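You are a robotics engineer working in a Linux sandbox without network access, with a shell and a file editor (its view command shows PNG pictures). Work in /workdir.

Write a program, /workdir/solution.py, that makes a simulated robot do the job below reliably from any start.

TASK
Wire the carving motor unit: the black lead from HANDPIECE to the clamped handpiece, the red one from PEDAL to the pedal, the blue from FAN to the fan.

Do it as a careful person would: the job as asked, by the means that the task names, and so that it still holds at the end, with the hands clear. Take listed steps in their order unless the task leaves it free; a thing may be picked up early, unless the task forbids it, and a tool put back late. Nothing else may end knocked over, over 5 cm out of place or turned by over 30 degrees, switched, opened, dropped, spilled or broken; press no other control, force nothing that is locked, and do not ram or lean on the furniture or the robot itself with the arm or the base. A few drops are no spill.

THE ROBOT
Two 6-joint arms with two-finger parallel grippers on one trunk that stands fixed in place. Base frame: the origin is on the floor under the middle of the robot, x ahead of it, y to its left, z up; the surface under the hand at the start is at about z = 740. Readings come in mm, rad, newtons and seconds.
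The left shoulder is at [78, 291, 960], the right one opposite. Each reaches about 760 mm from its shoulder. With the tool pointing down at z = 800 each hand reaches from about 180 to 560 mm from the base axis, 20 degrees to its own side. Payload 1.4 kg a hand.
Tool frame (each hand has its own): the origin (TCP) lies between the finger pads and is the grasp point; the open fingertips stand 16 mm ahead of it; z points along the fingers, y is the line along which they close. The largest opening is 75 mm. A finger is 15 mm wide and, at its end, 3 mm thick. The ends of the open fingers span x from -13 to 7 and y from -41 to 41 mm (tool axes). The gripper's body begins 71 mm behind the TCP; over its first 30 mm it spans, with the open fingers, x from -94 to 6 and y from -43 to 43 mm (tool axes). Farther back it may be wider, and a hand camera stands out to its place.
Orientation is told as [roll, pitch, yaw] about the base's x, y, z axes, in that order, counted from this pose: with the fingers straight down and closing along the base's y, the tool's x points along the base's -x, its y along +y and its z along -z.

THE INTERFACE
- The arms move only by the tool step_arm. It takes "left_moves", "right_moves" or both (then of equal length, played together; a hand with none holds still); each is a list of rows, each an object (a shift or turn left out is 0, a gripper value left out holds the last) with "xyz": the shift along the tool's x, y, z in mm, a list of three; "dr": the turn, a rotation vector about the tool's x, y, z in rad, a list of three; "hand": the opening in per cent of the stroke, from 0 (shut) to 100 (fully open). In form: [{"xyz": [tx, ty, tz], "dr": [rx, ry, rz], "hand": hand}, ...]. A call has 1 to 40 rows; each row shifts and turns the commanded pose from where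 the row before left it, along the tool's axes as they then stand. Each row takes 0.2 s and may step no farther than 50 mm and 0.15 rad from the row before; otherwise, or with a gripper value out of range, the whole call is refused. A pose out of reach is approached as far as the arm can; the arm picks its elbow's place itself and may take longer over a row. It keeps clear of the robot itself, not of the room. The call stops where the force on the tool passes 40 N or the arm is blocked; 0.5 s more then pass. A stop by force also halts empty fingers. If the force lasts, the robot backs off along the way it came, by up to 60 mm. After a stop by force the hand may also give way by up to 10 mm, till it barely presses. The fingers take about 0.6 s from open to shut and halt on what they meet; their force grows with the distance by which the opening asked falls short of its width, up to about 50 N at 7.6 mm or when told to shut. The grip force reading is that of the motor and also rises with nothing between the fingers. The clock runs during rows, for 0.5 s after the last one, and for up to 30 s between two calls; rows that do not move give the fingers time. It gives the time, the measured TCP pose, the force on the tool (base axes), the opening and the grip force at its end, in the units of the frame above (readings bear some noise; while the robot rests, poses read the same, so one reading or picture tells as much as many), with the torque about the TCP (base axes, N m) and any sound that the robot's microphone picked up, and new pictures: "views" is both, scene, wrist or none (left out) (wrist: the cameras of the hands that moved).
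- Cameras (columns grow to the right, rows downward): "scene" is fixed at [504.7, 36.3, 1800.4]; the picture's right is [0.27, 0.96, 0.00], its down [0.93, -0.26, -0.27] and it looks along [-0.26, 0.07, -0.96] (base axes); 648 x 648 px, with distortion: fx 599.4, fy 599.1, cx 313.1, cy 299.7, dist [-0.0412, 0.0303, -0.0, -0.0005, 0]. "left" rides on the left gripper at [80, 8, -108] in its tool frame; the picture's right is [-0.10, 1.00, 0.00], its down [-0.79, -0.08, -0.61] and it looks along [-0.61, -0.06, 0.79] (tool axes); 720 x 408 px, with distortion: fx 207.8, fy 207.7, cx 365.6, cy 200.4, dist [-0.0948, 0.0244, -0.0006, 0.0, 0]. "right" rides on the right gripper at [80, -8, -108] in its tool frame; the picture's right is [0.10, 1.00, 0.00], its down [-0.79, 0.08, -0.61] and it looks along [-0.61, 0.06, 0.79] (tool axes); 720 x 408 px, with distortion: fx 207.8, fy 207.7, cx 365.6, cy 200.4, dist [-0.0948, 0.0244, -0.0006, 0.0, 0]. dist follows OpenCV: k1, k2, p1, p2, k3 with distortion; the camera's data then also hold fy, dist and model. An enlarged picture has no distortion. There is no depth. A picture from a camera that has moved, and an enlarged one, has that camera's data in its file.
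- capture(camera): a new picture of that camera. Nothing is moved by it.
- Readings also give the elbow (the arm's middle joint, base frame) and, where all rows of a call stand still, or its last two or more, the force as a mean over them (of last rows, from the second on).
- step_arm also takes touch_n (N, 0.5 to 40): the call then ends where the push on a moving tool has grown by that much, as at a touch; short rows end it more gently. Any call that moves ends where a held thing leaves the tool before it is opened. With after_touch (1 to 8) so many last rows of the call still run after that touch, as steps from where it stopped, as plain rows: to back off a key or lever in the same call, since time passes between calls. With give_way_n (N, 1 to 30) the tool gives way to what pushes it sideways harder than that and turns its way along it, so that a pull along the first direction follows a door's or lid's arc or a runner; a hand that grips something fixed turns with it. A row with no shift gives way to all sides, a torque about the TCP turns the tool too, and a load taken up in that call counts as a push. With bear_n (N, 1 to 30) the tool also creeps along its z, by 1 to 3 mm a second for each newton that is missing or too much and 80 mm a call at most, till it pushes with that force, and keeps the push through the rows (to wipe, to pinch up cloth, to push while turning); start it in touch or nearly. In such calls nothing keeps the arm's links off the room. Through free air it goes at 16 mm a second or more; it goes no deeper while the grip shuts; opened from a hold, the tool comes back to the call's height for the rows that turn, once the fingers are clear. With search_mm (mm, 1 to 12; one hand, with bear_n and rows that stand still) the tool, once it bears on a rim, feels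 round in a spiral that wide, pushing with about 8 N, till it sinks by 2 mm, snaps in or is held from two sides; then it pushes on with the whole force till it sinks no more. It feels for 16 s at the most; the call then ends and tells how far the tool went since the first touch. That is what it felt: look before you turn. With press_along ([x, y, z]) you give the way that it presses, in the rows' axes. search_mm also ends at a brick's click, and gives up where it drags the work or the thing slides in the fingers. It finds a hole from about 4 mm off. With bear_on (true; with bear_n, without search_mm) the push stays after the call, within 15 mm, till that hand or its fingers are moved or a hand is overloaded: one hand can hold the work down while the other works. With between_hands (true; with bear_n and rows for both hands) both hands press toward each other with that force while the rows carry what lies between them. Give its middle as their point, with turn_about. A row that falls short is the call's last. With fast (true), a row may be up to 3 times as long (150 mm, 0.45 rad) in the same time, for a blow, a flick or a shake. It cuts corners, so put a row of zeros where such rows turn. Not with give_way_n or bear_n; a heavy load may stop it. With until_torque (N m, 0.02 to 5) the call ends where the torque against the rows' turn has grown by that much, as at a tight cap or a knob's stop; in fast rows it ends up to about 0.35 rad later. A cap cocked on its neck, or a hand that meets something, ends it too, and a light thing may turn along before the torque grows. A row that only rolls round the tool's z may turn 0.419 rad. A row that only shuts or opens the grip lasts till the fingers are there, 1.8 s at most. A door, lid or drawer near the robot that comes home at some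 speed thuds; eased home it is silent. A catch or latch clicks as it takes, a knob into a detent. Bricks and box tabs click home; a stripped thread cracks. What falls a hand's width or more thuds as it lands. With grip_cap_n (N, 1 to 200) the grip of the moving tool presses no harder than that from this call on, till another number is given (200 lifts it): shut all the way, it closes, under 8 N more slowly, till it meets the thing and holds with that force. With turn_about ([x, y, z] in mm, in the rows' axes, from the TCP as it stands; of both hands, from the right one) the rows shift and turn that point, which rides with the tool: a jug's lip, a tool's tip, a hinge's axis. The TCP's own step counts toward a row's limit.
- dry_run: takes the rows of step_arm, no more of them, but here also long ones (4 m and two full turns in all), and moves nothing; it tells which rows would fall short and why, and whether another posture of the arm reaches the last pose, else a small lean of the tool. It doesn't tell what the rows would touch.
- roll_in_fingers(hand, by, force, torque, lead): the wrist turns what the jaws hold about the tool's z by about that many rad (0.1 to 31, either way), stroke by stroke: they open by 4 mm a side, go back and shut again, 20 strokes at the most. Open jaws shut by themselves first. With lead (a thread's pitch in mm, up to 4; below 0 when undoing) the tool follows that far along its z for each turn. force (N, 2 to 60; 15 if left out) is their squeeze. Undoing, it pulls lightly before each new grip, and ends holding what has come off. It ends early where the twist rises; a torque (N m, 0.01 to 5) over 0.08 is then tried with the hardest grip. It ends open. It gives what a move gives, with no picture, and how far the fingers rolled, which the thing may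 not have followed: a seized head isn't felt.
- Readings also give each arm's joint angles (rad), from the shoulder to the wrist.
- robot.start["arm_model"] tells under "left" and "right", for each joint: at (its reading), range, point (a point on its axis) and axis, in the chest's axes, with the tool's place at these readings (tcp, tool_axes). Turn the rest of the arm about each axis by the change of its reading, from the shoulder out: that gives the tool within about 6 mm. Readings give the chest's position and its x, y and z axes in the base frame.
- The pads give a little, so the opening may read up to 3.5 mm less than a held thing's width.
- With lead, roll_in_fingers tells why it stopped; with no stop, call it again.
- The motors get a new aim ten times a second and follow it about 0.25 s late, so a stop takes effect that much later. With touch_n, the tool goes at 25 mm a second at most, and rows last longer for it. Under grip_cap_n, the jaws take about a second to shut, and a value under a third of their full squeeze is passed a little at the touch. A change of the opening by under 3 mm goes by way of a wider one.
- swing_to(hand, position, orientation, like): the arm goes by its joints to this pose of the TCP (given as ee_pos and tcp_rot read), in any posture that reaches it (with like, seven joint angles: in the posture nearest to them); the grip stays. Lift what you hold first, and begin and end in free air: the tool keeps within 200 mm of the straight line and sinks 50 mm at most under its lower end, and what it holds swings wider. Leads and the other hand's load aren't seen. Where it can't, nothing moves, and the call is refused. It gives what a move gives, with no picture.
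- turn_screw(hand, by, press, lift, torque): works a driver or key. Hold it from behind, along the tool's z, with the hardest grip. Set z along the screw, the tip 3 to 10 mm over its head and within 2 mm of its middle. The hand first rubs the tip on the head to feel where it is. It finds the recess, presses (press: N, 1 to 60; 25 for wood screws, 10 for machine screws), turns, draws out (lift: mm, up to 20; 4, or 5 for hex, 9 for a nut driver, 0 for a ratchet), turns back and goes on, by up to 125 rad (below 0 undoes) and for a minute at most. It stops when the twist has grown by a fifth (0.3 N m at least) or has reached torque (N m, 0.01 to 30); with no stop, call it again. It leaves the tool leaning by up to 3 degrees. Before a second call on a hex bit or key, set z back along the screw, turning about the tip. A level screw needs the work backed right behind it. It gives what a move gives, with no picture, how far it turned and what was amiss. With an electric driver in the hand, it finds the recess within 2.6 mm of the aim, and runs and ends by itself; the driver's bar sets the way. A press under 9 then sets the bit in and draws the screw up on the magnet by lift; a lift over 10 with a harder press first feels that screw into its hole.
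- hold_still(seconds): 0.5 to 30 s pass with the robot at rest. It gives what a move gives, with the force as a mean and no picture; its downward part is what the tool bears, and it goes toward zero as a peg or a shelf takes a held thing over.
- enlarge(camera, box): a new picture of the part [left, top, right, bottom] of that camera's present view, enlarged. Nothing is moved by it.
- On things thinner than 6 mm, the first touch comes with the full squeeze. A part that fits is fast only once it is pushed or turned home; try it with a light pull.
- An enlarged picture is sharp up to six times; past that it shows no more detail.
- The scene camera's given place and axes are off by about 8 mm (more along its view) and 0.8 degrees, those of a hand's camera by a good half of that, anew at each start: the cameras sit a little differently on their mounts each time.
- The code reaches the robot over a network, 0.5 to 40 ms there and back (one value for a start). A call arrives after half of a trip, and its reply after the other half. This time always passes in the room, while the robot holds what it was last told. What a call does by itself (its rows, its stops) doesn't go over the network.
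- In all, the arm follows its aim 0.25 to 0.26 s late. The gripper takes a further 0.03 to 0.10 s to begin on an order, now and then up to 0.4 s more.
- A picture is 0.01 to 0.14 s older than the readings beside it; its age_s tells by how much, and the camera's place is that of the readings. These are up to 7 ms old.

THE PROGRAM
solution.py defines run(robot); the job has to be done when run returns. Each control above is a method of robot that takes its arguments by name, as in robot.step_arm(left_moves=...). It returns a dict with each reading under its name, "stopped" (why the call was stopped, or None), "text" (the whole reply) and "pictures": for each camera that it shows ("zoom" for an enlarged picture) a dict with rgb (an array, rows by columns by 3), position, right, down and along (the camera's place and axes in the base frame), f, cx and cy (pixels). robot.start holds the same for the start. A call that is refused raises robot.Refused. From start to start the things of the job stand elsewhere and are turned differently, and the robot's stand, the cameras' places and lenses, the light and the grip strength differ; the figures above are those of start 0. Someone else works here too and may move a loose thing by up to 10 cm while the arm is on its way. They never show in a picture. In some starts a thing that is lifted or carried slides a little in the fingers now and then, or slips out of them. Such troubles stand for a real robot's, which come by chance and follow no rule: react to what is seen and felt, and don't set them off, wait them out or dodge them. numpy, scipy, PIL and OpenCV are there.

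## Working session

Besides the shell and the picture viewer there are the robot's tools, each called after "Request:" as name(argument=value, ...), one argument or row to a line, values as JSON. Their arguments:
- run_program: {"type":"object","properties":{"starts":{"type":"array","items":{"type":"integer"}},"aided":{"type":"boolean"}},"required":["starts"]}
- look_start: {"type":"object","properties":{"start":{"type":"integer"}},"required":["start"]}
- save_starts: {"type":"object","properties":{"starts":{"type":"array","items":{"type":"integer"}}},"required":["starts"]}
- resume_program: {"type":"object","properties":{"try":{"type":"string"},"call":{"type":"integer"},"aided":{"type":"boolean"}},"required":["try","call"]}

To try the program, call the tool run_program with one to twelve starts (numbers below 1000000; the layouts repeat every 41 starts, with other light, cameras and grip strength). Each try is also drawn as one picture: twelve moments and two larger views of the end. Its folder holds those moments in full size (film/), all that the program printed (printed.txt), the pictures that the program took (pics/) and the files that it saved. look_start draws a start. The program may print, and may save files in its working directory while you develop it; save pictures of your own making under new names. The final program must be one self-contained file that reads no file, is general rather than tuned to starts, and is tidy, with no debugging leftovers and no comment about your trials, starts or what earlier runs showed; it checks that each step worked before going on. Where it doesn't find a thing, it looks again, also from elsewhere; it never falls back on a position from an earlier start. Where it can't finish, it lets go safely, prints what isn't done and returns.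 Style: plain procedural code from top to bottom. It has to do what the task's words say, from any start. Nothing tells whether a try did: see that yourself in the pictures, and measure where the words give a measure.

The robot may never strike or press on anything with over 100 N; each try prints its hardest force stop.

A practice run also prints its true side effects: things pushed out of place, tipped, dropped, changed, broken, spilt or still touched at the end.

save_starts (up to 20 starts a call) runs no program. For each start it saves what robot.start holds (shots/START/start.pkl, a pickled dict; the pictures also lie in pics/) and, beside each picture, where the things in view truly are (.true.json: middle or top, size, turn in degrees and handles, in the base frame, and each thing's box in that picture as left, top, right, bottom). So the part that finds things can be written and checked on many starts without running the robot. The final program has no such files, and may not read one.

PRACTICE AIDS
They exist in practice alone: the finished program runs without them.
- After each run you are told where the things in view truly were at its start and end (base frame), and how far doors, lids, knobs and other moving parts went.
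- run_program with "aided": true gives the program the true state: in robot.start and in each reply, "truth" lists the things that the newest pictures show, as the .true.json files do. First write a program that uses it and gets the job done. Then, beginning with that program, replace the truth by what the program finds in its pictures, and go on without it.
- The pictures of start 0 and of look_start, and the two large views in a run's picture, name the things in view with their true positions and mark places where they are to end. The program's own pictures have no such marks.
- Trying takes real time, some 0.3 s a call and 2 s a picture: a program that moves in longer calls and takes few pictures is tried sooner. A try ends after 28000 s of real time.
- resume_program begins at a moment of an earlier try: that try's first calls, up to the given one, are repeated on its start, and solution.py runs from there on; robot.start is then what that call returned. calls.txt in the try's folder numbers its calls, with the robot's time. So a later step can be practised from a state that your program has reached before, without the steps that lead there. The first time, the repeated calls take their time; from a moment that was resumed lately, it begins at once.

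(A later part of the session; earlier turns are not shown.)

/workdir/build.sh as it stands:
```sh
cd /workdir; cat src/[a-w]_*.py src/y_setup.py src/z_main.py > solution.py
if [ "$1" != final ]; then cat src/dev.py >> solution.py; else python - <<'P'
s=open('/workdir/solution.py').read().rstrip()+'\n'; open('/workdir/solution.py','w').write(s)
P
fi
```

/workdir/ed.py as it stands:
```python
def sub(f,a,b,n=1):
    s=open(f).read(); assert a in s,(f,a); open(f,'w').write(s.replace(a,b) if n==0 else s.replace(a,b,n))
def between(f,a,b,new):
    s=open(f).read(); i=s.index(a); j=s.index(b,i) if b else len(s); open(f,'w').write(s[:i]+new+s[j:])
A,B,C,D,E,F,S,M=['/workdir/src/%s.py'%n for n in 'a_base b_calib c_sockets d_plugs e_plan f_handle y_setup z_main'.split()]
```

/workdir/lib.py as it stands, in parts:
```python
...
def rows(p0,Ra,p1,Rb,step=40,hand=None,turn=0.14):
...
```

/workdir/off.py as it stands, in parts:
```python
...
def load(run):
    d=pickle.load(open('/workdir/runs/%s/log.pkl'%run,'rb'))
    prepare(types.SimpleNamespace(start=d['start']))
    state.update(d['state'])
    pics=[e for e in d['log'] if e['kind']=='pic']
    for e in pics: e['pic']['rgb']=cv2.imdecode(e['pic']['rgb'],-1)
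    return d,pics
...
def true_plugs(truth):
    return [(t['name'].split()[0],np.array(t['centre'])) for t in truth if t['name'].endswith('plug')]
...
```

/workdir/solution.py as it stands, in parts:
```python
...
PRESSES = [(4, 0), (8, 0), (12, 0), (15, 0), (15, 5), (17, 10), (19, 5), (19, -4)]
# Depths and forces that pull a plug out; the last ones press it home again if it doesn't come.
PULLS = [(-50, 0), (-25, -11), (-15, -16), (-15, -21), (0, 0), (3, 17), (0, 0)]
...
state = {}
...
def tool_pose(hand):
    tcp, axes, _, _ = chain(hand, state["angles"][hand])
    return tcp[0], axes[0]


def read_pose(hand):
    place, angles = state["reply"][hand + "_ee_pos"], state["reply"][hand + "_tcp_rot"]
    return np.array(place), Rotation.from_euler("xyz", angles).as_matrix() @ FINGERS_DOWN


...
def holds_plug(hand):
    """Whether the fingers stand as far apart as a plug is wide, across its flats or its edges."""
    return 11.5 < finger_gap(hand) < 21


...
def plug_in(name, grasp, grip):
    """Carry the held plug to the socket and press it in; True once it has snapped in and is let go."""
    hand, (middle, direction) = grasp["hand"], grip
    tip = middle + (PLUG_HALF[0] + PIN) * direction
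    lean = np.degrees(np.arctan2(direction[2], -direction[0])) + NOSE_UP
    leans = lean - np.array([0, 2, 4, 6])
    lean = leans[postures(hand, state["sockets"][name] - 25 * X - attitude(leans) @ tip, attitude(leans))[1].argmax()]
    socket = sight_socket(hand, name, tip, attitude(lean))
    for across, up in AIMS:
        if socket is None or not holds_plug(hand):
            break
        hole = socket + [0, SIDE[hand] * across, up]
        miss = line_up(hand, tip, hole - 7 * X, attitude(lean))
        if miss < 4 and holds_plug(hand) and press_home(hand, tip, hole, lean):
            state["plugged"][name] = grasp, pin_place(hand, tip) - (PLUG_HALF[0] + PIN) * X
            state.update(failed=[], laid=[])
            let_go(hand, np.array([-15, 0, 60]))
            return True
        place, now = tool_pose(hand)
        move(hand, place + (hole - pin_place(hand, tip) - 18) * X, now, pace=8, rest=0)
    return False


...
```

Request:
run_program(
  starts=[41,43,44,48,50,52,54,59,84,85,89,91],
  aided=true,
)

```text
start 41: the program ran to its end; ended at 597 s after 324 calls; force stops 0; side effects: none; picture: runs/031_start41/film.png
truly, at the start (base frame, mm): red lead middle [308.0, -14.0, 743.0]; red plug middle [330.0, 215.0, 747.0], turned -1.0 degrees; red plug middle [287.0, -243.0, 747.0], turned 16.0 degrees; blue lead middle [368.0, 225.0, 743.0]; blue plug middle [312.0, 448.0, 747.0], turned 104.0 degrees; blue plug middle [425.0, 2.0, 748.0], turned -75.0 degrees; black lead middle [406.0, -18.0, 743.0]; black plug middle [420.0, 211.0, 747.0], turned 97.0 degrees; black plug middle [395.0, -248.0, 747.0], turned 79.0 degrees; clamped handpiece middle [504.0, -100.0, 772.0], turned -90.0 degrees; speed pedal middle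 [516.0, -240.0, 765.0], turned -90.0 degrees; carving motor unit middle [521.0, 110.0, 800.0], turned -90.0 degrees; dust fan middle [529.0, 370.0, 837.0], turned -90.0 degrees
truly, at the end (base frame, mm): red lead middle [336.0, -106.0, 758.0]; red plug middle [443.0, 33.0, 780.0], turned -92.0 degrees; red plug middle [434.0, -240.0, 762.0], turned -168.0 degrees; blue lead middle [332.0, 271.0, 762.0]; blue plug middle [458.0, 335.0, 771.0], turned -2.0 degrees; blue plug middle [443.0, 188.0, 778.0], turned -4.0 degrees; black lead middle [315.0, 4.0, 760.0]; black plug middle [443.0, 110.0, 779.0], turned -90.0 degrees; black plug middle [410.0, -100.0, 784.0], turned 173.0 degrees; gold ball burr middle [325.0, 595.0, 770.0], turned -90.0 degrees; dust fan middle [529.0, 370.0, 837.0], turned -90.0 degrees; blue taper burr middle [325.0, 635.0, 771.0], turned -90.0 degrees; ribbed lock ring middle [170.0, 600.0, 755.0], turned -90.0 degrees; pierced panel middle [360.0, -650.0, 794.0], turned 0.0 degrees; burr block middle [325.0, 635.0, 750.0], turned -90.0 degrees; collet spindle middle [325.0, 675.0, 789.0], turned -90.0 degrees
t=597 maps 8 presses [1, 1, 1, 1, 1, 1]
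real 994 s, cpu 26 s, pics 66

start 43: the program ran to its end; ended at 599 s after 322 calls; force stops 0; side effects: none; picture: runs/031_start43/film.png
truly, at the start (base frame, mm): red lead middle [356.0, 53.0, 743.0]; red plug middle [392.0, 277.0, 747.0], turned -79.0 degrees; red plug middle [332.0, -170.0, 747.0], turned -110.0 degrees; blue lead middle [429.0, 185.0, 743.0]; blue plug middle [437.0, 415.0, 747.0], turned 101.0 degrees; blue plug middle [422.0, -45.0, 747.0], turned 116.0 degrees; black lead middle [350.0, 136.0, 744.0]; black plug middle [381.0, 359.0, 747.0], turned -100.0 degrees; black plug middle [377.0, -81.0, 747.0], turned -62.0 degrees; lantern post middle [293.0, -650.0, 810.0], turned 0.0 degrees; pierced panel middle [410.0, -600.0, 794.0], turned 0.0 degrees; lantern post middle [247.0, -650.0, 810.0], turned 0.0 degrees; pierced panel middle [410.0, -630.0, 794.0], turned 0.0 degrees; pierced panel middle [410.0, -660.0, 794.0], turned 0.0 degrees; carving motor unit middle [571.0, 160.0, 800.0], turned -90.0 degrees; pierced panel middle [410.0, -690.0, 794.0], turned 0.0 degrees
truly, at the end (base frame, mm): red lead middle [386.0, -57.0, 759.0]; red plug middle [494.0, 82.0, 780.0], turned -90.0 degrees; red plug middle [485.0, -190.0, 763.0], turned -179.0 degrees; blue lead middle [382.0, 321.0, 762.0]; blue plug middle [508.0, 384.0, 771.0], turned -6.0 degrees; blue plug middle [493.0, 238.0, 778.0], turned -6.0 degrees; black lead middle [365.0, 57.0, 760.0]; black plug middle [493.0, 160.0, 779.0], turned -90.0 degrees; black plug middle [460.0, -49.0, 785.0], turned 156.0 degrees; lantern post middle [247.0, -650.0, 810.0], turned 0.0 degrees; lantern post middle [293.0, -650.0, 810.0], turned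 0.0 degrees; pierced panel middle [410.0, -600.0, 794.0], turned 0.0 degrees; pierced panel middle [410.0, -630.0, 794.0], turned 0.0 degrees; gold ball burr middle [375.0, 645.0, 770.0], turned -90.0 degrees; pierced panel middle [410.0, -660.0, 794.0], turned 0.0 degrees; dust fan middle [579.0, 420.0, 837.0], turned -90.0 degrees
t=599 maps 8 presses [1, 1, 1, 1, 1, 1]
real 1019 s, cpu 27 s, pics 66

start 44: the program ran to its end; ended at 585 s after 318 calls; force stops 0; side effects: none; picture: runs/031_start44/film.png
truly, at the start (base frame, mm): red lead middle [411.0, -97.0, 743.0]; red plug middle [394.0, 132.0, 747.0], turned 89.0 degrees; red plug middle [432.0, -326.0, 747.0], turned 76.0 degrees; blue lead middle [363.0, 171.0, 743.0]; blue plug middle [360.0, 401.0, 747.0], turned 104.0 degrees; blue plug middle [367.0, -59.0, 747.0], turned 119.0 degrees; black lead middle [426.0, -20.0, 743.0]; black plug middle [395.0, 208.0, 747.0], turned 91.0 degrees; black plug middle [454.0, -248.0, 747.0], turned 88.0 degrees; gold ball burr middle [375.0, 595.0, 770.0], turned -90.0 degrees; ribbed lock ring middle [220.0, 600.0, 755.0], turned -90.0 degrees; blue taper burr middle [375.0, 635.0, 771.0], turned -90.0 degrees; burr block middle [375.0, 635.0, 750.0], turned -90.0 degrees; collet spindle middle [375.0, 675.0, 789.0], turned -90.0 degrees; nose tip middle [250.0, 675.0, 745.0], turned -90.0 degrees; clamped handpiece middle [554.0, -100.0, 772.0], turned -90.0 degrees
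truly, at the end (base frame, mm): red lead middle [385.0, -106.0, 758.0]; red plug middle [493.0, 32.0, 781.0], turned 161.0 degrees; red plug middle [483.0, -240.0, 762.0], turned -169.0 degrees; blue lead middle [381.0, 268.0, 762.0]; blue plug middle [508.0, 335.0, 771.0], turned 37.0 degrees; blue plug middle [493.0, 188.0, 779.0], turned 26.0 degrees; black lead middle [366.0, 10.0, 757.0]; black plug middle [493.0, 110.0, 779.0], turned 8.0 degrees; black plug middle [460.0, -101.0, 785.0], turned 179.0 degrees; gold ball burr middle [375.0, 595.0, 770.0], turned -90.0 degrees; blue taper burr middle [375.0, 635.0, 771.0], turned -90.0 degrees; lantern post middle [247.0, -700.0, 810.0], turned 0.0 degrees; lantern post middle [293.0, -700.0, 810.0], turned 0.0 degrees; pierced panel middle [410.0, -650.0, 794.0], turned 0.0 degrees; burr block middle [375.0, 635.0, 750.0], turned -90.0 degrees; collet spindle middle [375.0, 675.0, 789.0], turned -90.0 degrees
t=585 maps 8 presses [1, 1, 1, 1, 1, 1]
real 1014 s, cpu 24 s, pics 64

start 48: the program ran to its end; ended at 636 s after 338 calls; force stops 0; side effects: none; picture: runs/031_start48/film.png
truly, at the start (base frame, mm): red lead middle [412.0, -106.0, 743.0]; red plug middle [417.0, 123.0, 747.0], turned 58.0 degrees; red plug middle [401.0, -336.0, 747.0], turned 82.0 degrees; blue lead middle [361.0, 164.0, 743.0]; blue plug middle [313.0, 388.0, 747.0], turned -69.0 degrees; blue plug middle [408.0, -61.0, 747.0], turned 109.0 degrees; black lead middle [328.0, 65.0, 743.0]; black plug middle [347.0, 294.0, 747.0], turned -86.0 degrees; black plug middle [310.0, -164.0, 747.0], turned 85.0 degrees; carving motor unit middle [521.0, 60.0, 800.0], turned -90.0 degrees; clamped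 handpiece middle [504.0, -150.0, 772.0], turned -90.0 degrees; dust fan middle [529.0, 320.0, 837.0], turned -90.0 degrees; speed pedal middle [516.0, -290.0, 765.0], turned -90.0 degrees
truly, at the end (base frame, mm): red lead middle [334.0, -157.0, 758.0]; red plug middle [444.0, -19.0, 779.0], turned -89.0 degrees; red plug middle [432.0, -290.0, 764.0], turned 39.0 degrees; blue lead middle [333.0, 217.0, 764.0]; blue plug middle [459.0, 285.0, 772.0], turned -88.0 degrees; blue plug middle [444.0, 138.0, 780.0], turned 9.0 degrees; black lead middle [315.0, -45.0, 760.0]; black plug middle [444.0, 60.0, 779.0], turned -90.0 degrees; black plug middle [410.0, -149.0, 784.0], turned -170.0 degrees; gold ball burr middle [325.0, 545.0, 770.0], turned -90.0 degrees; blue taper burr middle [325.0, 585.0, 771.0], turned -90.0 degrees; ribbed lock ring middle [170.0, 550.0, 755.0], turned -90.0 degrees; burr block middle [325.0, 585.0, 750.0], turned -90.0 degrees; collet spindle middle [325.0, 625.0, 789.0], turned -90.0 degrees; dust fan middle [529.0, 320.0, 837.0], turned -90.0 degrees; speed pedal middle [516.0, -290.0, 765.0], turned -90.0 degrees
t=636 maps 9 presses [1, 1, 1, 1, 1, 1]
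real 977 s, cpu 28 s, pics 68

start 50: the program ran to its end; ended at 591 s after 311 calls; force stops 0; side effects: none; picture: runs/031_start50/film.png
truly, at the start (base frame, mm): red lead middle [428.0, -69.0, 743.0]; red plug middle [393.0, 158.0, 747.0], turned 13.0 degrees; red plug middle [463.0, -296.0, 747.0], turned 30.0 degrees; blue lead middle [467.0, 249.0, 743.0]; blue plug middle [481.0, 478.0, 747.0], turned 100.0 degrees; blue plug middle [454.0, 19.0, 747.0], turned 115.0 degrees; black lead middle [355.0, -19.0, 743.0]; black plug middle [344.0, 210.0, 747.0], turned 95.0 degrees; black plug middle [365.0, -249.0, 747.0], turned 39.0 degrees; gold ball burr middle [375.0, 595.0, 770.0], turned -90.0 degrees; ribbed lock ring middle [220.0, 600.0, 755.0], turned -90.0 degrees; blue taper burr middle [375.0, 635.0, 771.0], turned -90.0 degrees; burr block middle [375.0, 635.0, 750.0], turned -90.0 degrees; collet spindle middle [375.0, 675.0, 789.0], turned -90.0 degrees; nose tip middle [250.0, 675.0, 745.0], turned -90.0 degrees; drive coupling middle [150.0, 680.0, 750.0], turned -90.0 degrees
truly, at the end (base frame, mm): red lead middle [386.0, -104.0, 757.0]; red plug middle [494.0, 32.0, 780.0], turned 137.0 degrees; red plug middle [484.0, -240.0, 762.0], turned -170.0 degrees; blue lead middle [382.0, 269.0, 762.0]; blue plug middle [508.0, 335.0, 771.0], turned -11.0 degrees; blue plug middle [493.0, 188.0, 778.0], turned 0.0 degrees; black lead middle [367.0, 17.0, 764.0]; black plug middle [493.0, 110.0, 779.0], turned -13.0 degrees; black plug middle [460.0, -101.0, 784.0], turned 17.0 degrees; gold ball burr middle [375.0, 595.0, 770.0], turned -90.0 degrees; blue taper burr middle [375.0, 635.0, 771.0], turned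 -90.0 degrees; lantern post middle [247.0, -700.0, 810.0], turned 0.0 degrees; lantern post middle [293.0, -700.0, 810.0], turned 0.0 degrees; pierced panel middle [410.0, -650.0, 794.0], turned 0.0 degrees; burr block middle [375.0, 635.0, 750.0], turned -90.0 degrees; collet spindle middle [375.0, 675.0, 789.0], turned -90.0 degrees
t=591 maps 8 presses [1, 1, 1, 1, 1, 1]
real 915 s, cpu 26 s, pics 64

start 52: the program ran to its end; ended at 675 s after 375 calls; force stops 0; side effects: none; picture: runs/031_start52/film.png
truly, at the start (base frame, mm): red lead middle [380.0, -157.0, 744.0]; red plug middle [317.0, 62.0, 748.0], turned -69.0 degrees; red plug middle [415.0, -384.0, 747.0], turned 13.0 degrees; blue lead middle [355.0, 9.0, 743.0]; blue plug middle [332.0, 238.0, 747.0], turned -86.0 degrees; blue plug middle [376.0, -219.0, 747.0], turned 88.0 degrees; black lead middle [325.0, -102.0, 743.0]; black plug middle [293.0, 125.0, 747.0], turned 116.0 degrees; black plug middle [359.0, -330.0, 747.0], turned 88.0 degrees; gold ball burr middle [325.0, 445.0, 770.0], turned -90.0 degrees; dust fan middle [529.0, 220.0, 837.0], turned -90.0 degrees; blue taper burr middle [325.0, 485.0, 771.0], turned -90.0 degrees; burr block middle [325.0, 485.0, 750.0], turned -90.0 degrees; clamped handpiece middle [505.0, -250.0, 772.0], turned -90.0 degrees; collet spindle middle [325.0, 525.0, 789.0], turned -90.0 degrees; ribbed lock ring middle [170.0, 450.0, 755.0], turned -90.0 degrees
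truly, at the end (base frame, mm): red lead middle [336.0, -257.0, 759.0]; red plug middle [445.0, -118.0, 780.0], turned -90.0 degrees; red plug middle [435.0, -390.0, 763.0], turned -159.0 degrees; blue lead middle [332.0, 117.0, 762.0]; blue plug middle [458.0, 185.0, 771.0], turned -30.0 degrees; blue plug middle [444.0, 38.0, 780.0], turned -7.0 degrees; black lead middle [316.0, -142.0, 761.0]; black plug middle [445.0, -40.0, 779.0], turned -90.0 degrees; black plug middle [411.0, -250.0, 785.0], turned -48.0 degrees; gold ball burr middle [325.0, 445.0, 770.0], turned -90.0 degrees; blue taper burr middle [325.0, 485.0, 771.0], turned -90.0 degrees; collet spindle middle [325.0, 525.0, 789.0], turned -90.0 degrees; ribbed lock ring middle [170.0, 450.0, 755.0], turned -90.0 degrees; burr block middle [325.0, 485.0, 750.0], turned -90.0 degrees; nose tip middle [200.0, 525.0, 745.0], turned -90.0 degrees; drive coupling middle [100.0, 530.0, 750.0], turned -90.0 degrees
t=675 maps 8 presses [1, 1, 1, 1, 4, 1]
real 1103 s, cpu 25 s, pics 69

start 54: the program ran to its end; ended at 635 s after 358 calls; force stops 0; side effects: none; picture: runs/031_start54/film.png
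truly, at the start (base frame, mm): red lead middle [378.0, -87.0, 745.0]; red plug middle [413.0, 138.0, 748.0], turned -99.0 degrees; red plug middle [354.0, -313.0, 747.0], turned -70.0 degrees; blue lead middle [379.0, 214.0, 743.0]; blue plug middle [382.0, 444.0, 747.0], turned 97.0 degrees; blue plug middle [364.0, -15.0, 747.0], turned 39.0 degrees; black lead middle [388.0, -20.0, 743.0]; black plug middle [406.0, 208.0, 747.0], turned 14.0 degrees; black plug middle [374.0, -248.0, 747.0], turned 6.0 degrees; carving motor unit middle [521.0, 110.0, 800.0], turned -90.0 degrees; clamped handpiece middle [504.0, -100.0, 772.0], turned -90.0 degrees; speed pedal middle [516.0, -240.0, 765.0], turned -90.0 degrees; dust fan middle [529.0, 370.0, 837.0], turned -90.0 degrees
truly, at the end (base frame, mm): red lead middle [336.0, -105.0, 758.0]; red plug middle [444.0, 32.0, 780.0], turned 139.0 degrees; red plug middle [434.0, -240.0, 762.0], turned -176.0 degrees; blue lead middle [332.0, 268.0, 763.0]; blue plug middle [458.0, 335.0, 772.0], turned 36.0 degrees; blue plug middle [443.0, 188.0, 778.0], turned -10.0 degrees; black lead middle [317.0, 9.0, 757.0]; black plug middle [444.0, 110.0, 779.0], turned 2.0 degrees; black plug middle [410.0, -101.0, 785.0], turned -145.0 degrees; gold ball burr middle [325.0, 595.0, 770.0], turned -90.0 degrees; dust fan middle [529.0, 370.0, 837.0], turned -90.0 degrees; blue taper burr middle [325.0, 635.0, 771.0], turned -90.0 degrees; pierced panel middle [360.0, -650.0, 794.0], turned 0.0 degrees; burr block middle [325.0, 635.0, 750.0], turned -90.0 degrees; lantern post middle [243.0, -700.0, 810.0], turned 0.0 degrees; collet spindle middle [325.0, 675.0, 789.0], turned -90.0 degrees
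t=635 maps 8 presses [1, 1, 4, 1, 1, 1]
real 1109 s, cpu 24 s, pics 67

start 59: the program ran to its end; ended at 631 s after 343 calls; force stops 0; side effects: none; picture: runs/031_start59/film.png
truly, at the start (base frame, mm): red lead middle [388.0, -98.0, 743.0]; red plug middle [385.0, 132.0, 747.0], turned -56.0 degrees; red plug middle [393.0, -327.0, 747.0], turned -48.0 degrees; blue lead middle [410.0, 142.0, 743.0]; blue plug middle [393.0, 371.0, 748.0], turned 97.0 degrees; blue plug middle [403.0, -88.0, 747.0], turned 12.0 degrees; black lead middle [456.0, 99.0, 743.0]; black plug middle [403.0, 317.0, 753.0], turned 139.0 degrees; black plug middle [453.0, -130.0, 747.0], turned 28.0 degrees; carving motor unit middle [571.0, 110.0, 800.0], turned -90.0 degrees; clamped handpiece middle [554.0, -100.0, 772.0], turned -90.0 degrees; speed pedal middle [566.0, -240.0, 765.0], turned -90.0 degrees; dust fan middle [579.0, 370.0, 837.0], turned -90.0 degrees
truly, at the end (base frame, mm): red lead middle [386.0, -105.0, 757.0]; red plug middle [494.0, 32.0, 780.0], turned 43.0 degrees; red plug middle [484.0, -240.0, 762.0], turned -165.0 degrees; blue lead middle [382.0, 271.0, 762.0]; blue plug middle [508.0, 335.0, 771.0], turned -6.0 degrees; blue plug middle [494.0, 188.0, 779.0], turned -6.0 degrees; black lead middle [366.0, 7.0, 760.0]; black plug middle [494.0, 110.0, 779.0], turned -90.0 degrees; black plug middle [460.0, -101.0, 785.0], turned 155.0 degrees; gold ball burr middle [375.0, 595.0, 770.0], turned -90.0 degrees; blue taper burr middle [375.0, 635.0, 771.0], turned -90.0 degrees; pierced panel middle [410.0, -650.0, 794.0], turned 0.0 degrees; lantern post middle [247.0, -700.0, 810.0], turned 0.0 degrees; lantern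 post middle [293.0, -700.0, 810.0], turned 0.0 degrees; burr block middle [375.0, 635.0, 750.0], turned -90.0 degrees; collet spindle middle [375.0, 675.0, 789.0], turned -90.0 degrees
t=631 maps 8 presses [1, 1, 1, 1, 2, 1]
real 1041 s, cpu 28 s, pics 67

start 84: the program ran to its end; ended at 607 s after 329 calls; force stops 0; side effects: none; picture: runs/031_start84/film.png
truly, at the start (base frame, mm): red lead middle [356.0, 53.0, 743.0]; red plug middle [392.0, 277.0, 747.0], turned -79.0 degrees; red plug middle [332.0, -170.0, 747.0], turned -110.0 degrees; blue lead middle [429.0, 185.0, 743.0]; blue plug middle [437.0, 415.0, 747.0], turned 101.0 degrees; blue plug middle [422.0, -44.0, 747.0], turned 116.0 degrees; black lead middle [350.0, 136.0, 744.0]; black plug middle [381.0, 359.0, 747.0], turned -100.0 degrees; black plug middle [377.0, -81.0, 747.0], turned -62.0 degrees; lantern post middle [293.0, -650.0, 810.0], turned 0.0 degrees; lantern post middle [247.0, -650.0, 810.0], turned 0.0 degrees; pierced panel middle [410.0, -600.0, 794.0], turned 0.0 degrees; pierced panel middle [410.0, -630.0, 794.0], turned 0.0 degrees; pierced panel middle [410.0, -660.0, 794.0], turned 0.0 degrees; carving motor unit middle [571.0, 160.0, 800.0], turned -90.0 degrees; pierced panel middle [410.0, -690.0, 794.0], turned 0.0 degrees
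truly, at the end (base frame, mm): red lead middle [386.0, -58.0, 759.0]; red plug middle [494.0, 82.0, 780.0], turned -90.0 degrees; red plug middle [485.0, -190.0, 763.0], turned 179.0 degrees; blue lead middle [382.0, 318.0, 761.0]; blue plug middle [508.0, 385.0, 771.0], turned 4.0 degrees; blue plug middle [494.0, 239.0, 778.0], turned 4.0 degrees; black lead middle [365.0, 58.0, 760.0]; black plug middle [494.0, 161.0, 779.0], turned -90.0 degrees; black plug middle [461.0, -49.0, 785.0], turned 161.0 degrees; lantern post middle [247.0, -650.0, 810.0], turned 0.0 degrees; lantern post middle [293.0, -650.0, 810.0], turned 0.0 degrees; pierced panel middle [410.0, -600.0, 794.0], turned 0.0 degrees; pierced panel middle [410.0, -630.0, 794.0], turned 0.0 degrees; gold ball burr middle [375.0, 645.0, 770.0], turned -90.0 degrees; pierced panel middle [410.0, -660.0, 794.0], turned 0.0 degrees; dust fan middle [579.0, 420.0, 837.0], turned -90.0 degrees
t=607 maps 8 presses [1, 1, 1, 1, 1, 1]
real 1017 s, cpu 27 s, pics 66

start 85: the program ran to its end; ended at 605 s after 329 calls; force stops 0; side effects: none; picture: runs/031_start85/film.png
truly, at the start (base frame, mm): red lead middle [411.0, -97.0, 743.0]; red plug middle [394.0, 132.0, 747.0], turned 89.0 degrees; red plug middle [432.0, -326.0, 747.0], turned 76.0 degrees; blue lead middle [363.0, 171.0, 743.0]; blue plug middle [360.0, 401.0, 747.0], turned 104.0 degrees; blue plug middle [367.0, -59.0, 747.0], turned 119.0 degrees; black lead middle [426.0, -20.0, 743.0]; black plug middle [395.0, 208.0, 747.0], turned 91.0 degrees; black plug middle [454.0, -248.0, 747.0], turned 88.0 degrees; gold ball burr middle [375.0, 595.0, 770.0], turned -90.0 degrees; ribbed lock ring middle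 [220.0, 600.0, 755.0], turned -90.0 degrees; lantern post middle [247.0, -700.0, 810.0], turned 0.0 degrees; lantern post middle [293.0, -700.0, 810.0], turned 0.0 degrees; pierced panel middle [410.0, -650.0, 794.0], turned 0.0 degrees; burr block middle [375.0, 635.0, 750.0], turned -90.0 degrees; pierced panel middle [410.0, -680.0, 794.0], turned 0.0 degrees
truly, at the end (base frame, mm): red lead middle [386.0, -106.0, 759.0]; red plug middle [494.0, 32.0, 780.0], turned 126.0 degrees; red plug middle [483.0, -241.0, 763.0], turned -110.0 degrees; blue lead middle [382.0, 270.0, 761.0]; blue plug middle [508.0, 335.0, 771.0], turned -6.0 degrees; blue plug middle [494.0, 188.0, 778.0], turned -9.0 degrees; black lead middle [366.0, 10.0, 757.0]; black plug middle [494.0, 110.0, 780.0], turned 3.0 degrees; black plug middle [460.0, -100.0, 785.0], turned 165.0 degrees; gold ball burr middle [375.0, 595.0, 770.0], turned -90.0 degrees; blue taper burr middle [375.0, 635.0, 771.0], turned -90.0 degrees; lantern post middle [247.0, -700.0, 810.0], turned 0.0 degrees; lantern post middle [293.0, -700.0, 810.0], turned 0.0 degrees; pierced panel middle [410.0, -650.0, 794.0], turned 0.0 degrees; burr block middle [375.0, 635.0, 750.0], turned -90.0 degrees; collet spindle middle [375.0, 675.0, 789.0], turned -90.0 degrees
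t=605 maps 8 presses [1, 1, 1, 1, 1, 1]
real 958 s, cpu 25 s, pics 65

start 89: the program ran to its end; ended at 568 s after 306 calls; force stops 0; side effects: none; picture: runs/031_start89/film.png
truly, at the start (base frame, mm): red lead middle [412.0, -106.0, 743.0]; red plug middle [417.0, 123.0, 747.0], turned 58.0 degrees; red plug middle [401.0, -336.0, 747.0], turned 82.0 degrees; blue lead middle [361.0, 164.0, 743.0]; blue plug middle [313.0, 388.0, 747.0], turned -69.0 degrees; blue plug middle [408.0, -61.0, 747.0], turned 109.0 degrees; black lead middle [328.0, 65.0, 743.0]; black plug middle [347.0, 294.0, 747.0], turned -86.0 degrees; black plug middle [310.0, -164.0, 747.0], turned 85.0 degrees; carving motor unit middle [521.0, 60.0, 800.0], turned -90.0 degrees; clamped handpiece middle [504.0, -150.0, 772.0], turned -90.0 degrees; speed pedal middle [516.0, -290.0, 765.0], turned -90.0 degrees; dust fan middle [529.0, 320.0, 837.0], turned -90.0 degrees
truly, at the end (base frame, mm): red lead middle [335.0, -159.0, 758.0]; red plug middle [443.0, -19.0, 780.0], turned -87.0 degrees; red plug middle [434.0, -290.0, 762.0], turned -172.0 degrees; blue lead middle [332.0, 219.0, 764.0]; blue plug middle [458.0, 285.0, 773.0], turned -172.0 degrees; blue plug middle [444.0, 138.0, 780.0], turned 26.0 degrees; black lead middle [315.0, -46.0, 760.0]; black plug middle [444.0, 60.0, 780.0], turned -90.0 degrees; black plug middle [410.0, -149.0, 785.0], turned -141.0 degrees; gold ball burr middle [325.0, 545.0, 770.0], turned -90.0 degrees; blue taper burr middle [325.0, 585.0, 771.0], turned -90.0 degrees; burr block middle [325.0, 585.0, 750.0], turned -90.0 degrees; collet spindle middle [325.0, 625.0, 789.0], turned -90.0 degrees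; dust fan middle [529.0, 320.0, 837.0], turned -90.0 degrees; nose tip middle [200.0, 625.0, 745.0], turned -90.0 degrees; pierced panel middle [360.0, -700.0, 794.0], turned 0.0 degrees
t=568 maps 8 presses [1, 1, 1, 1, 1, 1]
real 925 s, cpu 25 s, pics 64

start 91: the program ran to its end; ended at 576 s after 307 calls; force stops 0; side effects: none; picture: runs/031_start91/film.png
truly, at the start (base frame, mm): red lead middle [428.0, -69.0, 743.0]; red plug middle [393.0, 158.0, 747.0], turned 13.0 degrees; red plug middle [463.0, -296.0, 747.0], turned 30.0 degrees; blue lead middle [467.0, 249.0, 743.0]; blue plug middle [481.0, 478.0, 747.0], turned 100.0 degrees; blue plug middle [454.0, 19.0, 747.0], turned 115.0 degrees; black lead middle [355.0, -19.0, 743.0]; black plug middle [344.0, 210.0, 747.0], turned 95.0 degrees; black plug middle [365.0, -249.0, 747.0], turned 39.0 degrees; lantern post middle [247.0, -700.0, 810.0], turned 0.0 degrees; lantern post middle [293.0, -700.0, 810.0], turned 0.0 degrees; pierced panel middle [410.0, -650.0, 794.0], turned 0.0 degrees; pierced panel middle [410.0, -680.0, 794.0], turned 0.0 degrees; carving motor unit middle [571.0, 110.0, 800.0], turned -90.0 degrees; pierced panel middle [410.0, -710.0, 794.0], turned 0.0 degrees; pierced panel middle [410.0, -740.0, 794.0], turned 0.0 degrees
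truly, at the end (base frame, mm): red lead middle [385.0, -108.0, 758.0]; red plug middle [494.0, 32.0, 780.0], turned -90.0 degrees; red plug middle [484.0, -240.0, 762.0], turned -168.0 degrees; blue lead middle [382.0, 269.0, 761.0]; blue plug middle [508.0, 335.0, 771.0], turned -4.0 degrees; blue plug middle [493.0, 188.0, 778.0], turned -8.0 degrees; black lead middle [365.0, 9.0, 761.0]; black plug middle [493.0, 110.0, 780.0], turned 18.0 degrees; black plug middle [460.0, -101.0, 785.0], turned -90.0 degrees; gold ball burr middle [375.0, 595.0, 770.0], turned -90.0 degrees; blue taper burr middle [375.0, 635.0, 771.0], turned -90.0 degrees; lantern post middle [247.0, -700.0, 810.0], turned 0.0 degrees; lantern post middle [293.0, -700.0, 810.0], turned 0.0 degrees; pierced panel middle [410.0, -650.0, 794.0], turned 0.0 degrees; burr block middle [375.0, 635.0, 750.0], turned -90.0 degrees; collet spindle middle [375.0, 675.0, 789.0], turned -90.0 degrees
t=576 maps 8 presses [1, 1, 1, 1, 1, 1]
real 948 s, cpu 26 s, pics 64
```

```bash
cd /workdir; python chk.py 031; python aims.py 031 | cut -c1-160 | grep -A1 -- " -- "; cat aims.py
```

```text
41 0 maps 8 shift 3 miss 0 nopress 0   d42/e67 d42/e70 d42/e70 e70 e70 H[ 18 -28] P[  3 -26] F[-14   1]
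43 2 maps 8 shift 3 miss 0 nopress 0   d32/e122 d32/e122 d32/e122 e122 e122 H[ 21 -21] P[  7 -14] F[-17  -6]
44 3 maps 8 shift 2 miss 0 nopress 0   d87/e53 d84/e53 d84/e53 e53 e53 h[ 0 -8] P[-10 -39] F[-25   1]
48 7 maps 9 shift 3 miss 0 nopress 0   d149/e61 d149/e61 d149/e61 d149/e61 e61 e61 H[  8 -19] P[  0 -22] F[-19   8]
50 9 maps 8 shift 2 miss 0 nopress 0   d88/e149 d88/e149 d88/e149 e149 e149 h[-16 -20] P[ -5 -17] F[-26   1]
52 11 maps 8 shift 3 miss 0 nopress 3   d64/e79 d64/e79 d64/e79 e79 e79 H[-14 -22] P[-17 -19] F[-20  11]
54 13 maps 8 shift 1 miss 0 nopress 3   d107/e117 d106/e117 d106/e117 e118 e118 h[5 1] P[ 6 13] F[-14   2]
59 18 maps 8 shift 3 miss 0 nopress 1   d84/e92 d84/e92 d84/e92 e92 e92 H[  9 -33] P[  2 -39] F[-23  -7]
84 2 maps 8 shift 3 miss 0 nopress 0   d37/e127 d37/e127 d37/e127 e127 e127 H[ 17 -30] P[ 13 -20] F[-19   4]
85 3 maps 8 shift 2 miss 0 nopress 0   d85/e51 d85/e51 d85/e51 e51 e51 h[ 6 11] P[-17 -33] F[-24  -7]
89 7 maps 8 shift 2 miss 0 nopress 0   d149/e61 d149/e61 d149/e61 e61 e61 H[-1 -9] P[ -1 -29] F[-20   6]
91 9 maps 8 shift 2 miss 0 nopress 0   d89/e150 d89/e150 d89/e150 e150 e150 h[ -7 -16] P[ -2 -26] F[-20   0]
52 301 FAN l 47 -- [-5 -3  1] 93 -1 1 1 1 2 3 4 6 5 6 7 8 2 [3. 5.]
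52 354 FAN l 47 OK [-5  1  1] 93 -1 1 2 3 3 5 7 9 14 11 9 11 [3. 3.]
--
54 196 PEDAL l 50 -- [-4 -3  4] 84 -3 -2 -2 -0 0 1 2 3 4 5 5 -1 [3. 5.]
54 246 PEDAL l 51 OK [-4  1  2] 84 -1 -0 0 2 2 3 5 7 9 11 8 6 8 [3. 2.]
--
59 300 FAN l 46 -- [-11  -1   0] 92 -0 1 4 4 4 4 5 6 7 8 8 8 9 9 4 [3. 7.]
59 318 FAN l 46 OK [-10  -2   5] 92 -4 -1 2 4 4 5 6 7 8 11 14 13 13 13 [3. 4.]
import sys
exec(open('off.py').read())
for run in sorted(glob.glob('runs/%s_start*'%sys.argv[1])):
    d=pickle.load(open(run+'/log.pkl','rb')); last=None
    for e in d['log']:
        if e['kind']!='aim': continue
        first=last is None or not np.array_equal(last['tip'],e['tip']); last=e
        if not first and not e.get('ok'): continue
        if len(sys.argv)>2 and first and e.get('ok'): continue
        t=e['true']; lean=-Rotation.from_matrix(e['pose'][1]@FINGERS_DOWN).as_euler('yxz',degrees=True)[0]
        print(run[14:],e['n'],e['name'],e['hand'][0],'%.0f'%lean,'OK' if e.get('ok') else '--',t and (np.array(t['centre'])+[25,0,0]-e['tsock']).astype(int),t and t['tilt'],' '.join('%.0f'%p[0] for p in e.get('path',[])), np.abs(e['path'][:,1:]).max(0).round() if 'path' in e else '')
```

View /workdir/runs/031_start52/film.png

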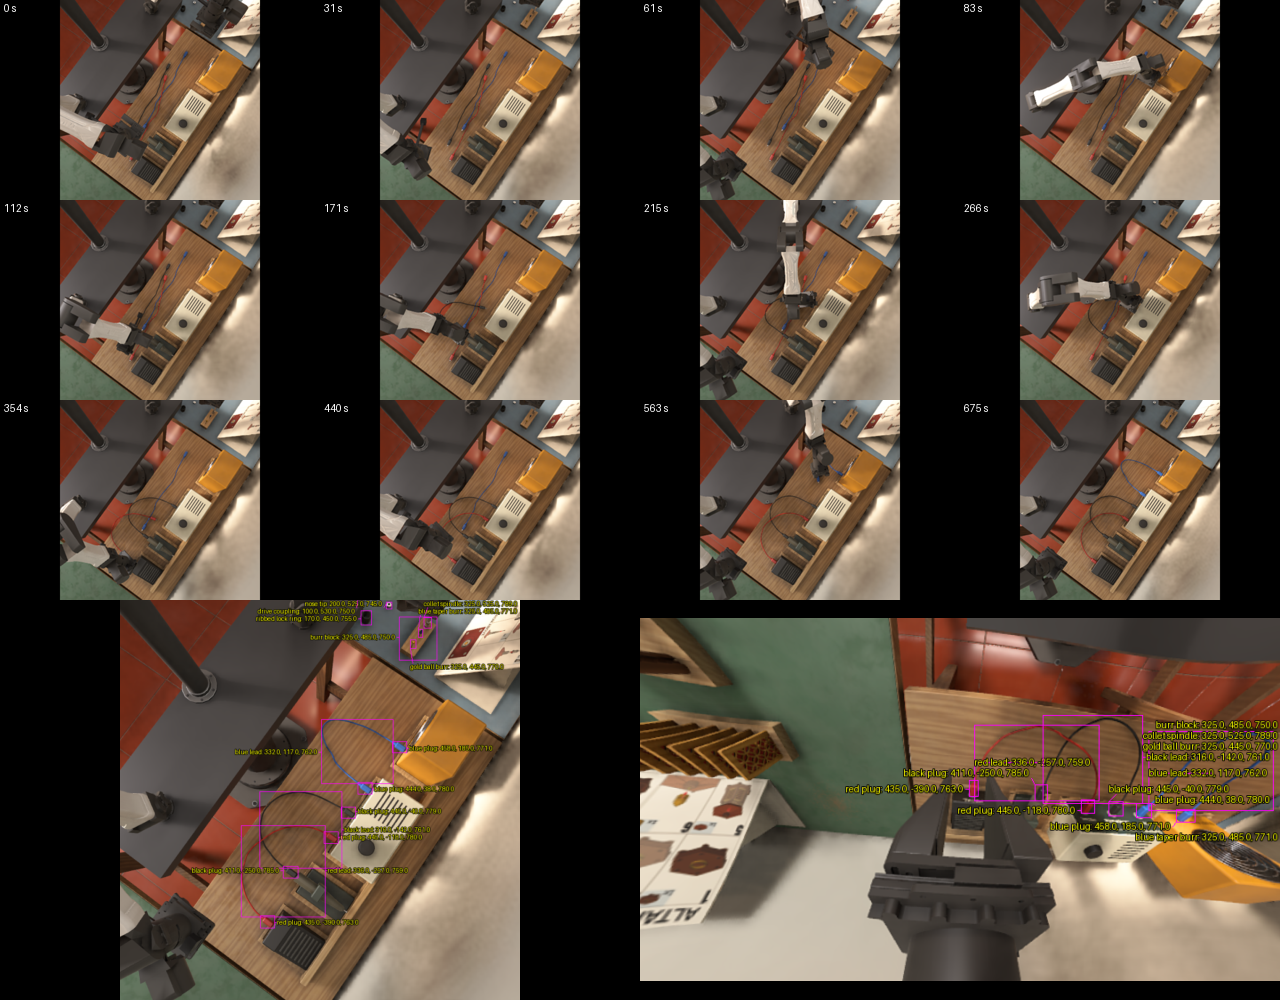

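```bash
cd /workdir && cat > t36.py <<'P'
exec(open('off.py').read())
import collections
R=collections.defaultdict(list); A=[]
for run in sorted(glob.glob('runs/025_start*')+glob.glob('runs/03[01]_start*')):
    d=pickle.load(open(run+'/log.pkl','rb')); last=None
    fin=[e for e in d['log'] if e['kind']=='pic'][-2:]
    P=np.array([p for e in fin for c,p in true_plugs(e['truth'] or [])])
    for e in d['log']:
        if e['kind']!='aim': continue
        first=last is None or not np.array_equal(last['tip'],e['tip']); last=e
        t=e['true']
        if not t: continue
        o=np.array(t['centre'])+[25,0,0]-e['tsock']
        if np.abs(o).max()>20: continue
        m=e['pose'][0]+e['pose'][1]@e['tip']-e['target']
        A.append((o[1],o[2],bool(e.get('ok')),e['hand']=='left'))
        if first: R[e['hand'],e['name']].append([o[1],o[2],m[1],m[2],bool(e.get('ok'))])
for k,v in sorted(R.items()):
    v=np.array(v); print(k,len(v),'mean',v.mean(0).round(2),'sd',v.std(0)[:4])
A=np.array(A)
for h in (1,0):
  print('left' if h else 'right')
  for z in range(7,-5,-1):
    print('%3d'%z,' '.join('%5s'%('%d/%d'%(A[m,2].sum(),m.sum()) if m.any() else '.') for y in range(-6,6) for m in [(A[:,0].round()==y)&(A[:,1].round()==z)&(A[:,3]==h)]))
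  print('   ',' '.join('%5d'%y for y in range(-6,6)))
P
python t36.py
```

```text
('left', 'FAN') 35 mean [-1.2  0.8 -0.2  0.   0.8] sd [0.8 1.3 0.6 0.6]
('left', 'HANDPIECE') 17 mean [-0.7  1.   0.   0.1  1. ] sd [1.  1.1 0.7 0.5]
('left', 'PEDAL') 21 mean [-0.7  0.9  0.1  0.2  0.9] sd [1.1 1.  0.5 0.5]
('left', 'fan') 35 mean [0.  1.5 0.1 0.1 1. ] sd [1.2 1.2 0.5 0.6]
('left', 'handpiece') 8 mean [-0.6 -0.4 -0.2 -0.2  0.9] sd [1.2 0.7 0.5 0.7]
('right', 'HANDPIECE') 19 mean [-0.2  0.4  0.4  0.   0.9] sd [0.9 1.9 0.5 0.8]
('right', 'PEDAL') 15 mean [ 0.3  1.5  0.  -0.1  1. ] sd [0.8 1.  0.5 0.7]
('right', 'handpiece') 28 mean [0.3 0.4 0.1 0.  1. ] sd [1.3 1.7 0.6 0.6]
('right', 'pedal') 54 mean [-1.4 -0.1  0.   0.1  1. ] sd [1.1 1.9 0.6 0.6]
left
  7     .     .     .   0/1     .     .     .     .     .     .     .     .
  6     .     .     .     .     .     .     .     .     .     .     .     .
  5     .     .     .     .   1/2     .     .     .     .     .     .     .
  4     .     .     .   1/2   0/1     .   0/1     .     .     .     .     .
  3     .     .     .   1/1   1/1   3/3   2/2   5/5   1/1     .     .     .
  2     .     .   0/2   2/2   3/3   8/8   7/7   5/5   1/1     .     .     .
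  1     .   0/1     .   0/1 12/12 14/15 10/10   7/7     .     .     .     .
  0   0/1     .     .     .   4/4   6/8   7/7   5/5     .     .     .     .
 -1     .     .     .   0/1   1/2   1/2   3/3   2/2     .     .     .     .
 -2     .     .     .     .     .     .   1/1     .     .     .     .     .
 -3     .     .     .     .     .   2/2     .     .     .     .     .     .
 -4     .     .     .     .     .     .     .     .     .     .     .     .
       -6    -5    -4    -3    -2    -1     0     1     2     3     4     5
right
  7     .     .     .     .     .     .     .     .     .     .     .     .
  6     .     .     .     .     .     .   1/1     .     .     .     .     .
  5     .     .     .     .     .     .     .     .     .     .     .     .
  4     .     .     .     .     .   1/1   1/1     .     .     .     .     .
  3     .     .     .     .   1/1     .   1/1   1/1     .     .     .     .
  2     .     .   1/1     .   3/3   7/7 10/10   5/5     .     .     .     .
  1     .     .     .   2/2 12/12   5/6   8/8   4/4   1/1     .     .     .
  0     .     .     .   2/2     .   6/6   4/4   6/6     .     .     .     .
 -1     .     .   1/1   2/2     .   3/3   2/2   3/3   3/3   1/1     .     .
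 -2     .     .     .   1/1   2/2   6/6   1/1   2/2   1/1     .     .     .
 -3     .     .     .     .     .     .   1/1     .     .     .     .     .
 -4     .     .     .     .   2/2   2/2     .     .     .     .     .     .
       -6    -5    -4    -3    -2    -1     0     1     2     3     4     5
```

```bash
cd /workdir && python - <<'P'
exec(open('ed.py').read())
between(A,'AIMS = ','# Depths and forces','''# Where to aim, outward of a socket and above it, try by try; each hand first allows for how it yields to the side.
AIMS = [(0, 1), (2, 3), (-3, 1), (0, 6), (0, -2.5), (4, 0)]
YIELD = {"left": 2.0, "right": 0.5}
# Forces (N) that press a plug home, each with how far the hand rocks (degrees).
PRESSES = [(4, 0), (8, 0), (12, 0), (15, 0), (15, 5), (17, 10), (19, 5), (19, -4)]
''')
sub(F,'SIDE[hand] * across, up]','SIDE[hand] * (YIELD[hand] + across), up]')
P
cat > src/inject.py <<'P'

# dev only: drop the held plug once, part of the way through a carrying move
_rng = np.random.default_rng()
_INJ = dict(at=int(_rng.integers(0, 20)), n=0)
_step0 = step
def step(hand, rows, **options):
    stack = [x.name for x in _tb.extract_stack()]
    if holds_plug(hand) and 'command' in stack and len(rows) > 8 and {'hoist', 'sight_socket'} & set(stack):
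        _INJ['n'] += 1
        if _INJ['n'] == _INJ['at'] + 1:
            k = int(_rng.integers(2, len(rows) - 2))
            _step0(hand, rows[:k] + [dict(r, hand=45) for r in rows[k:k + 2]], **options)
            print('DROP #%d' % state['robot'].n, [s for s in stack if s in ('hoist', 'sight_socket')], tool_pose(hand)[0], len(state['plugged']))
            _step0(hand, [{}] * 3 + [{'hand': 0}, {}, {}])
            state['aim'][hand], state['aim_known'][hand], state['command'][hand] = read_pose(hand), False, state['angles'][hand]
            return False
    return _step0(hand, rows, **options)
P
sh build.sh; cat src/inject.py >> solution.py; python -c "import solution"
```

```text
(no output)
```

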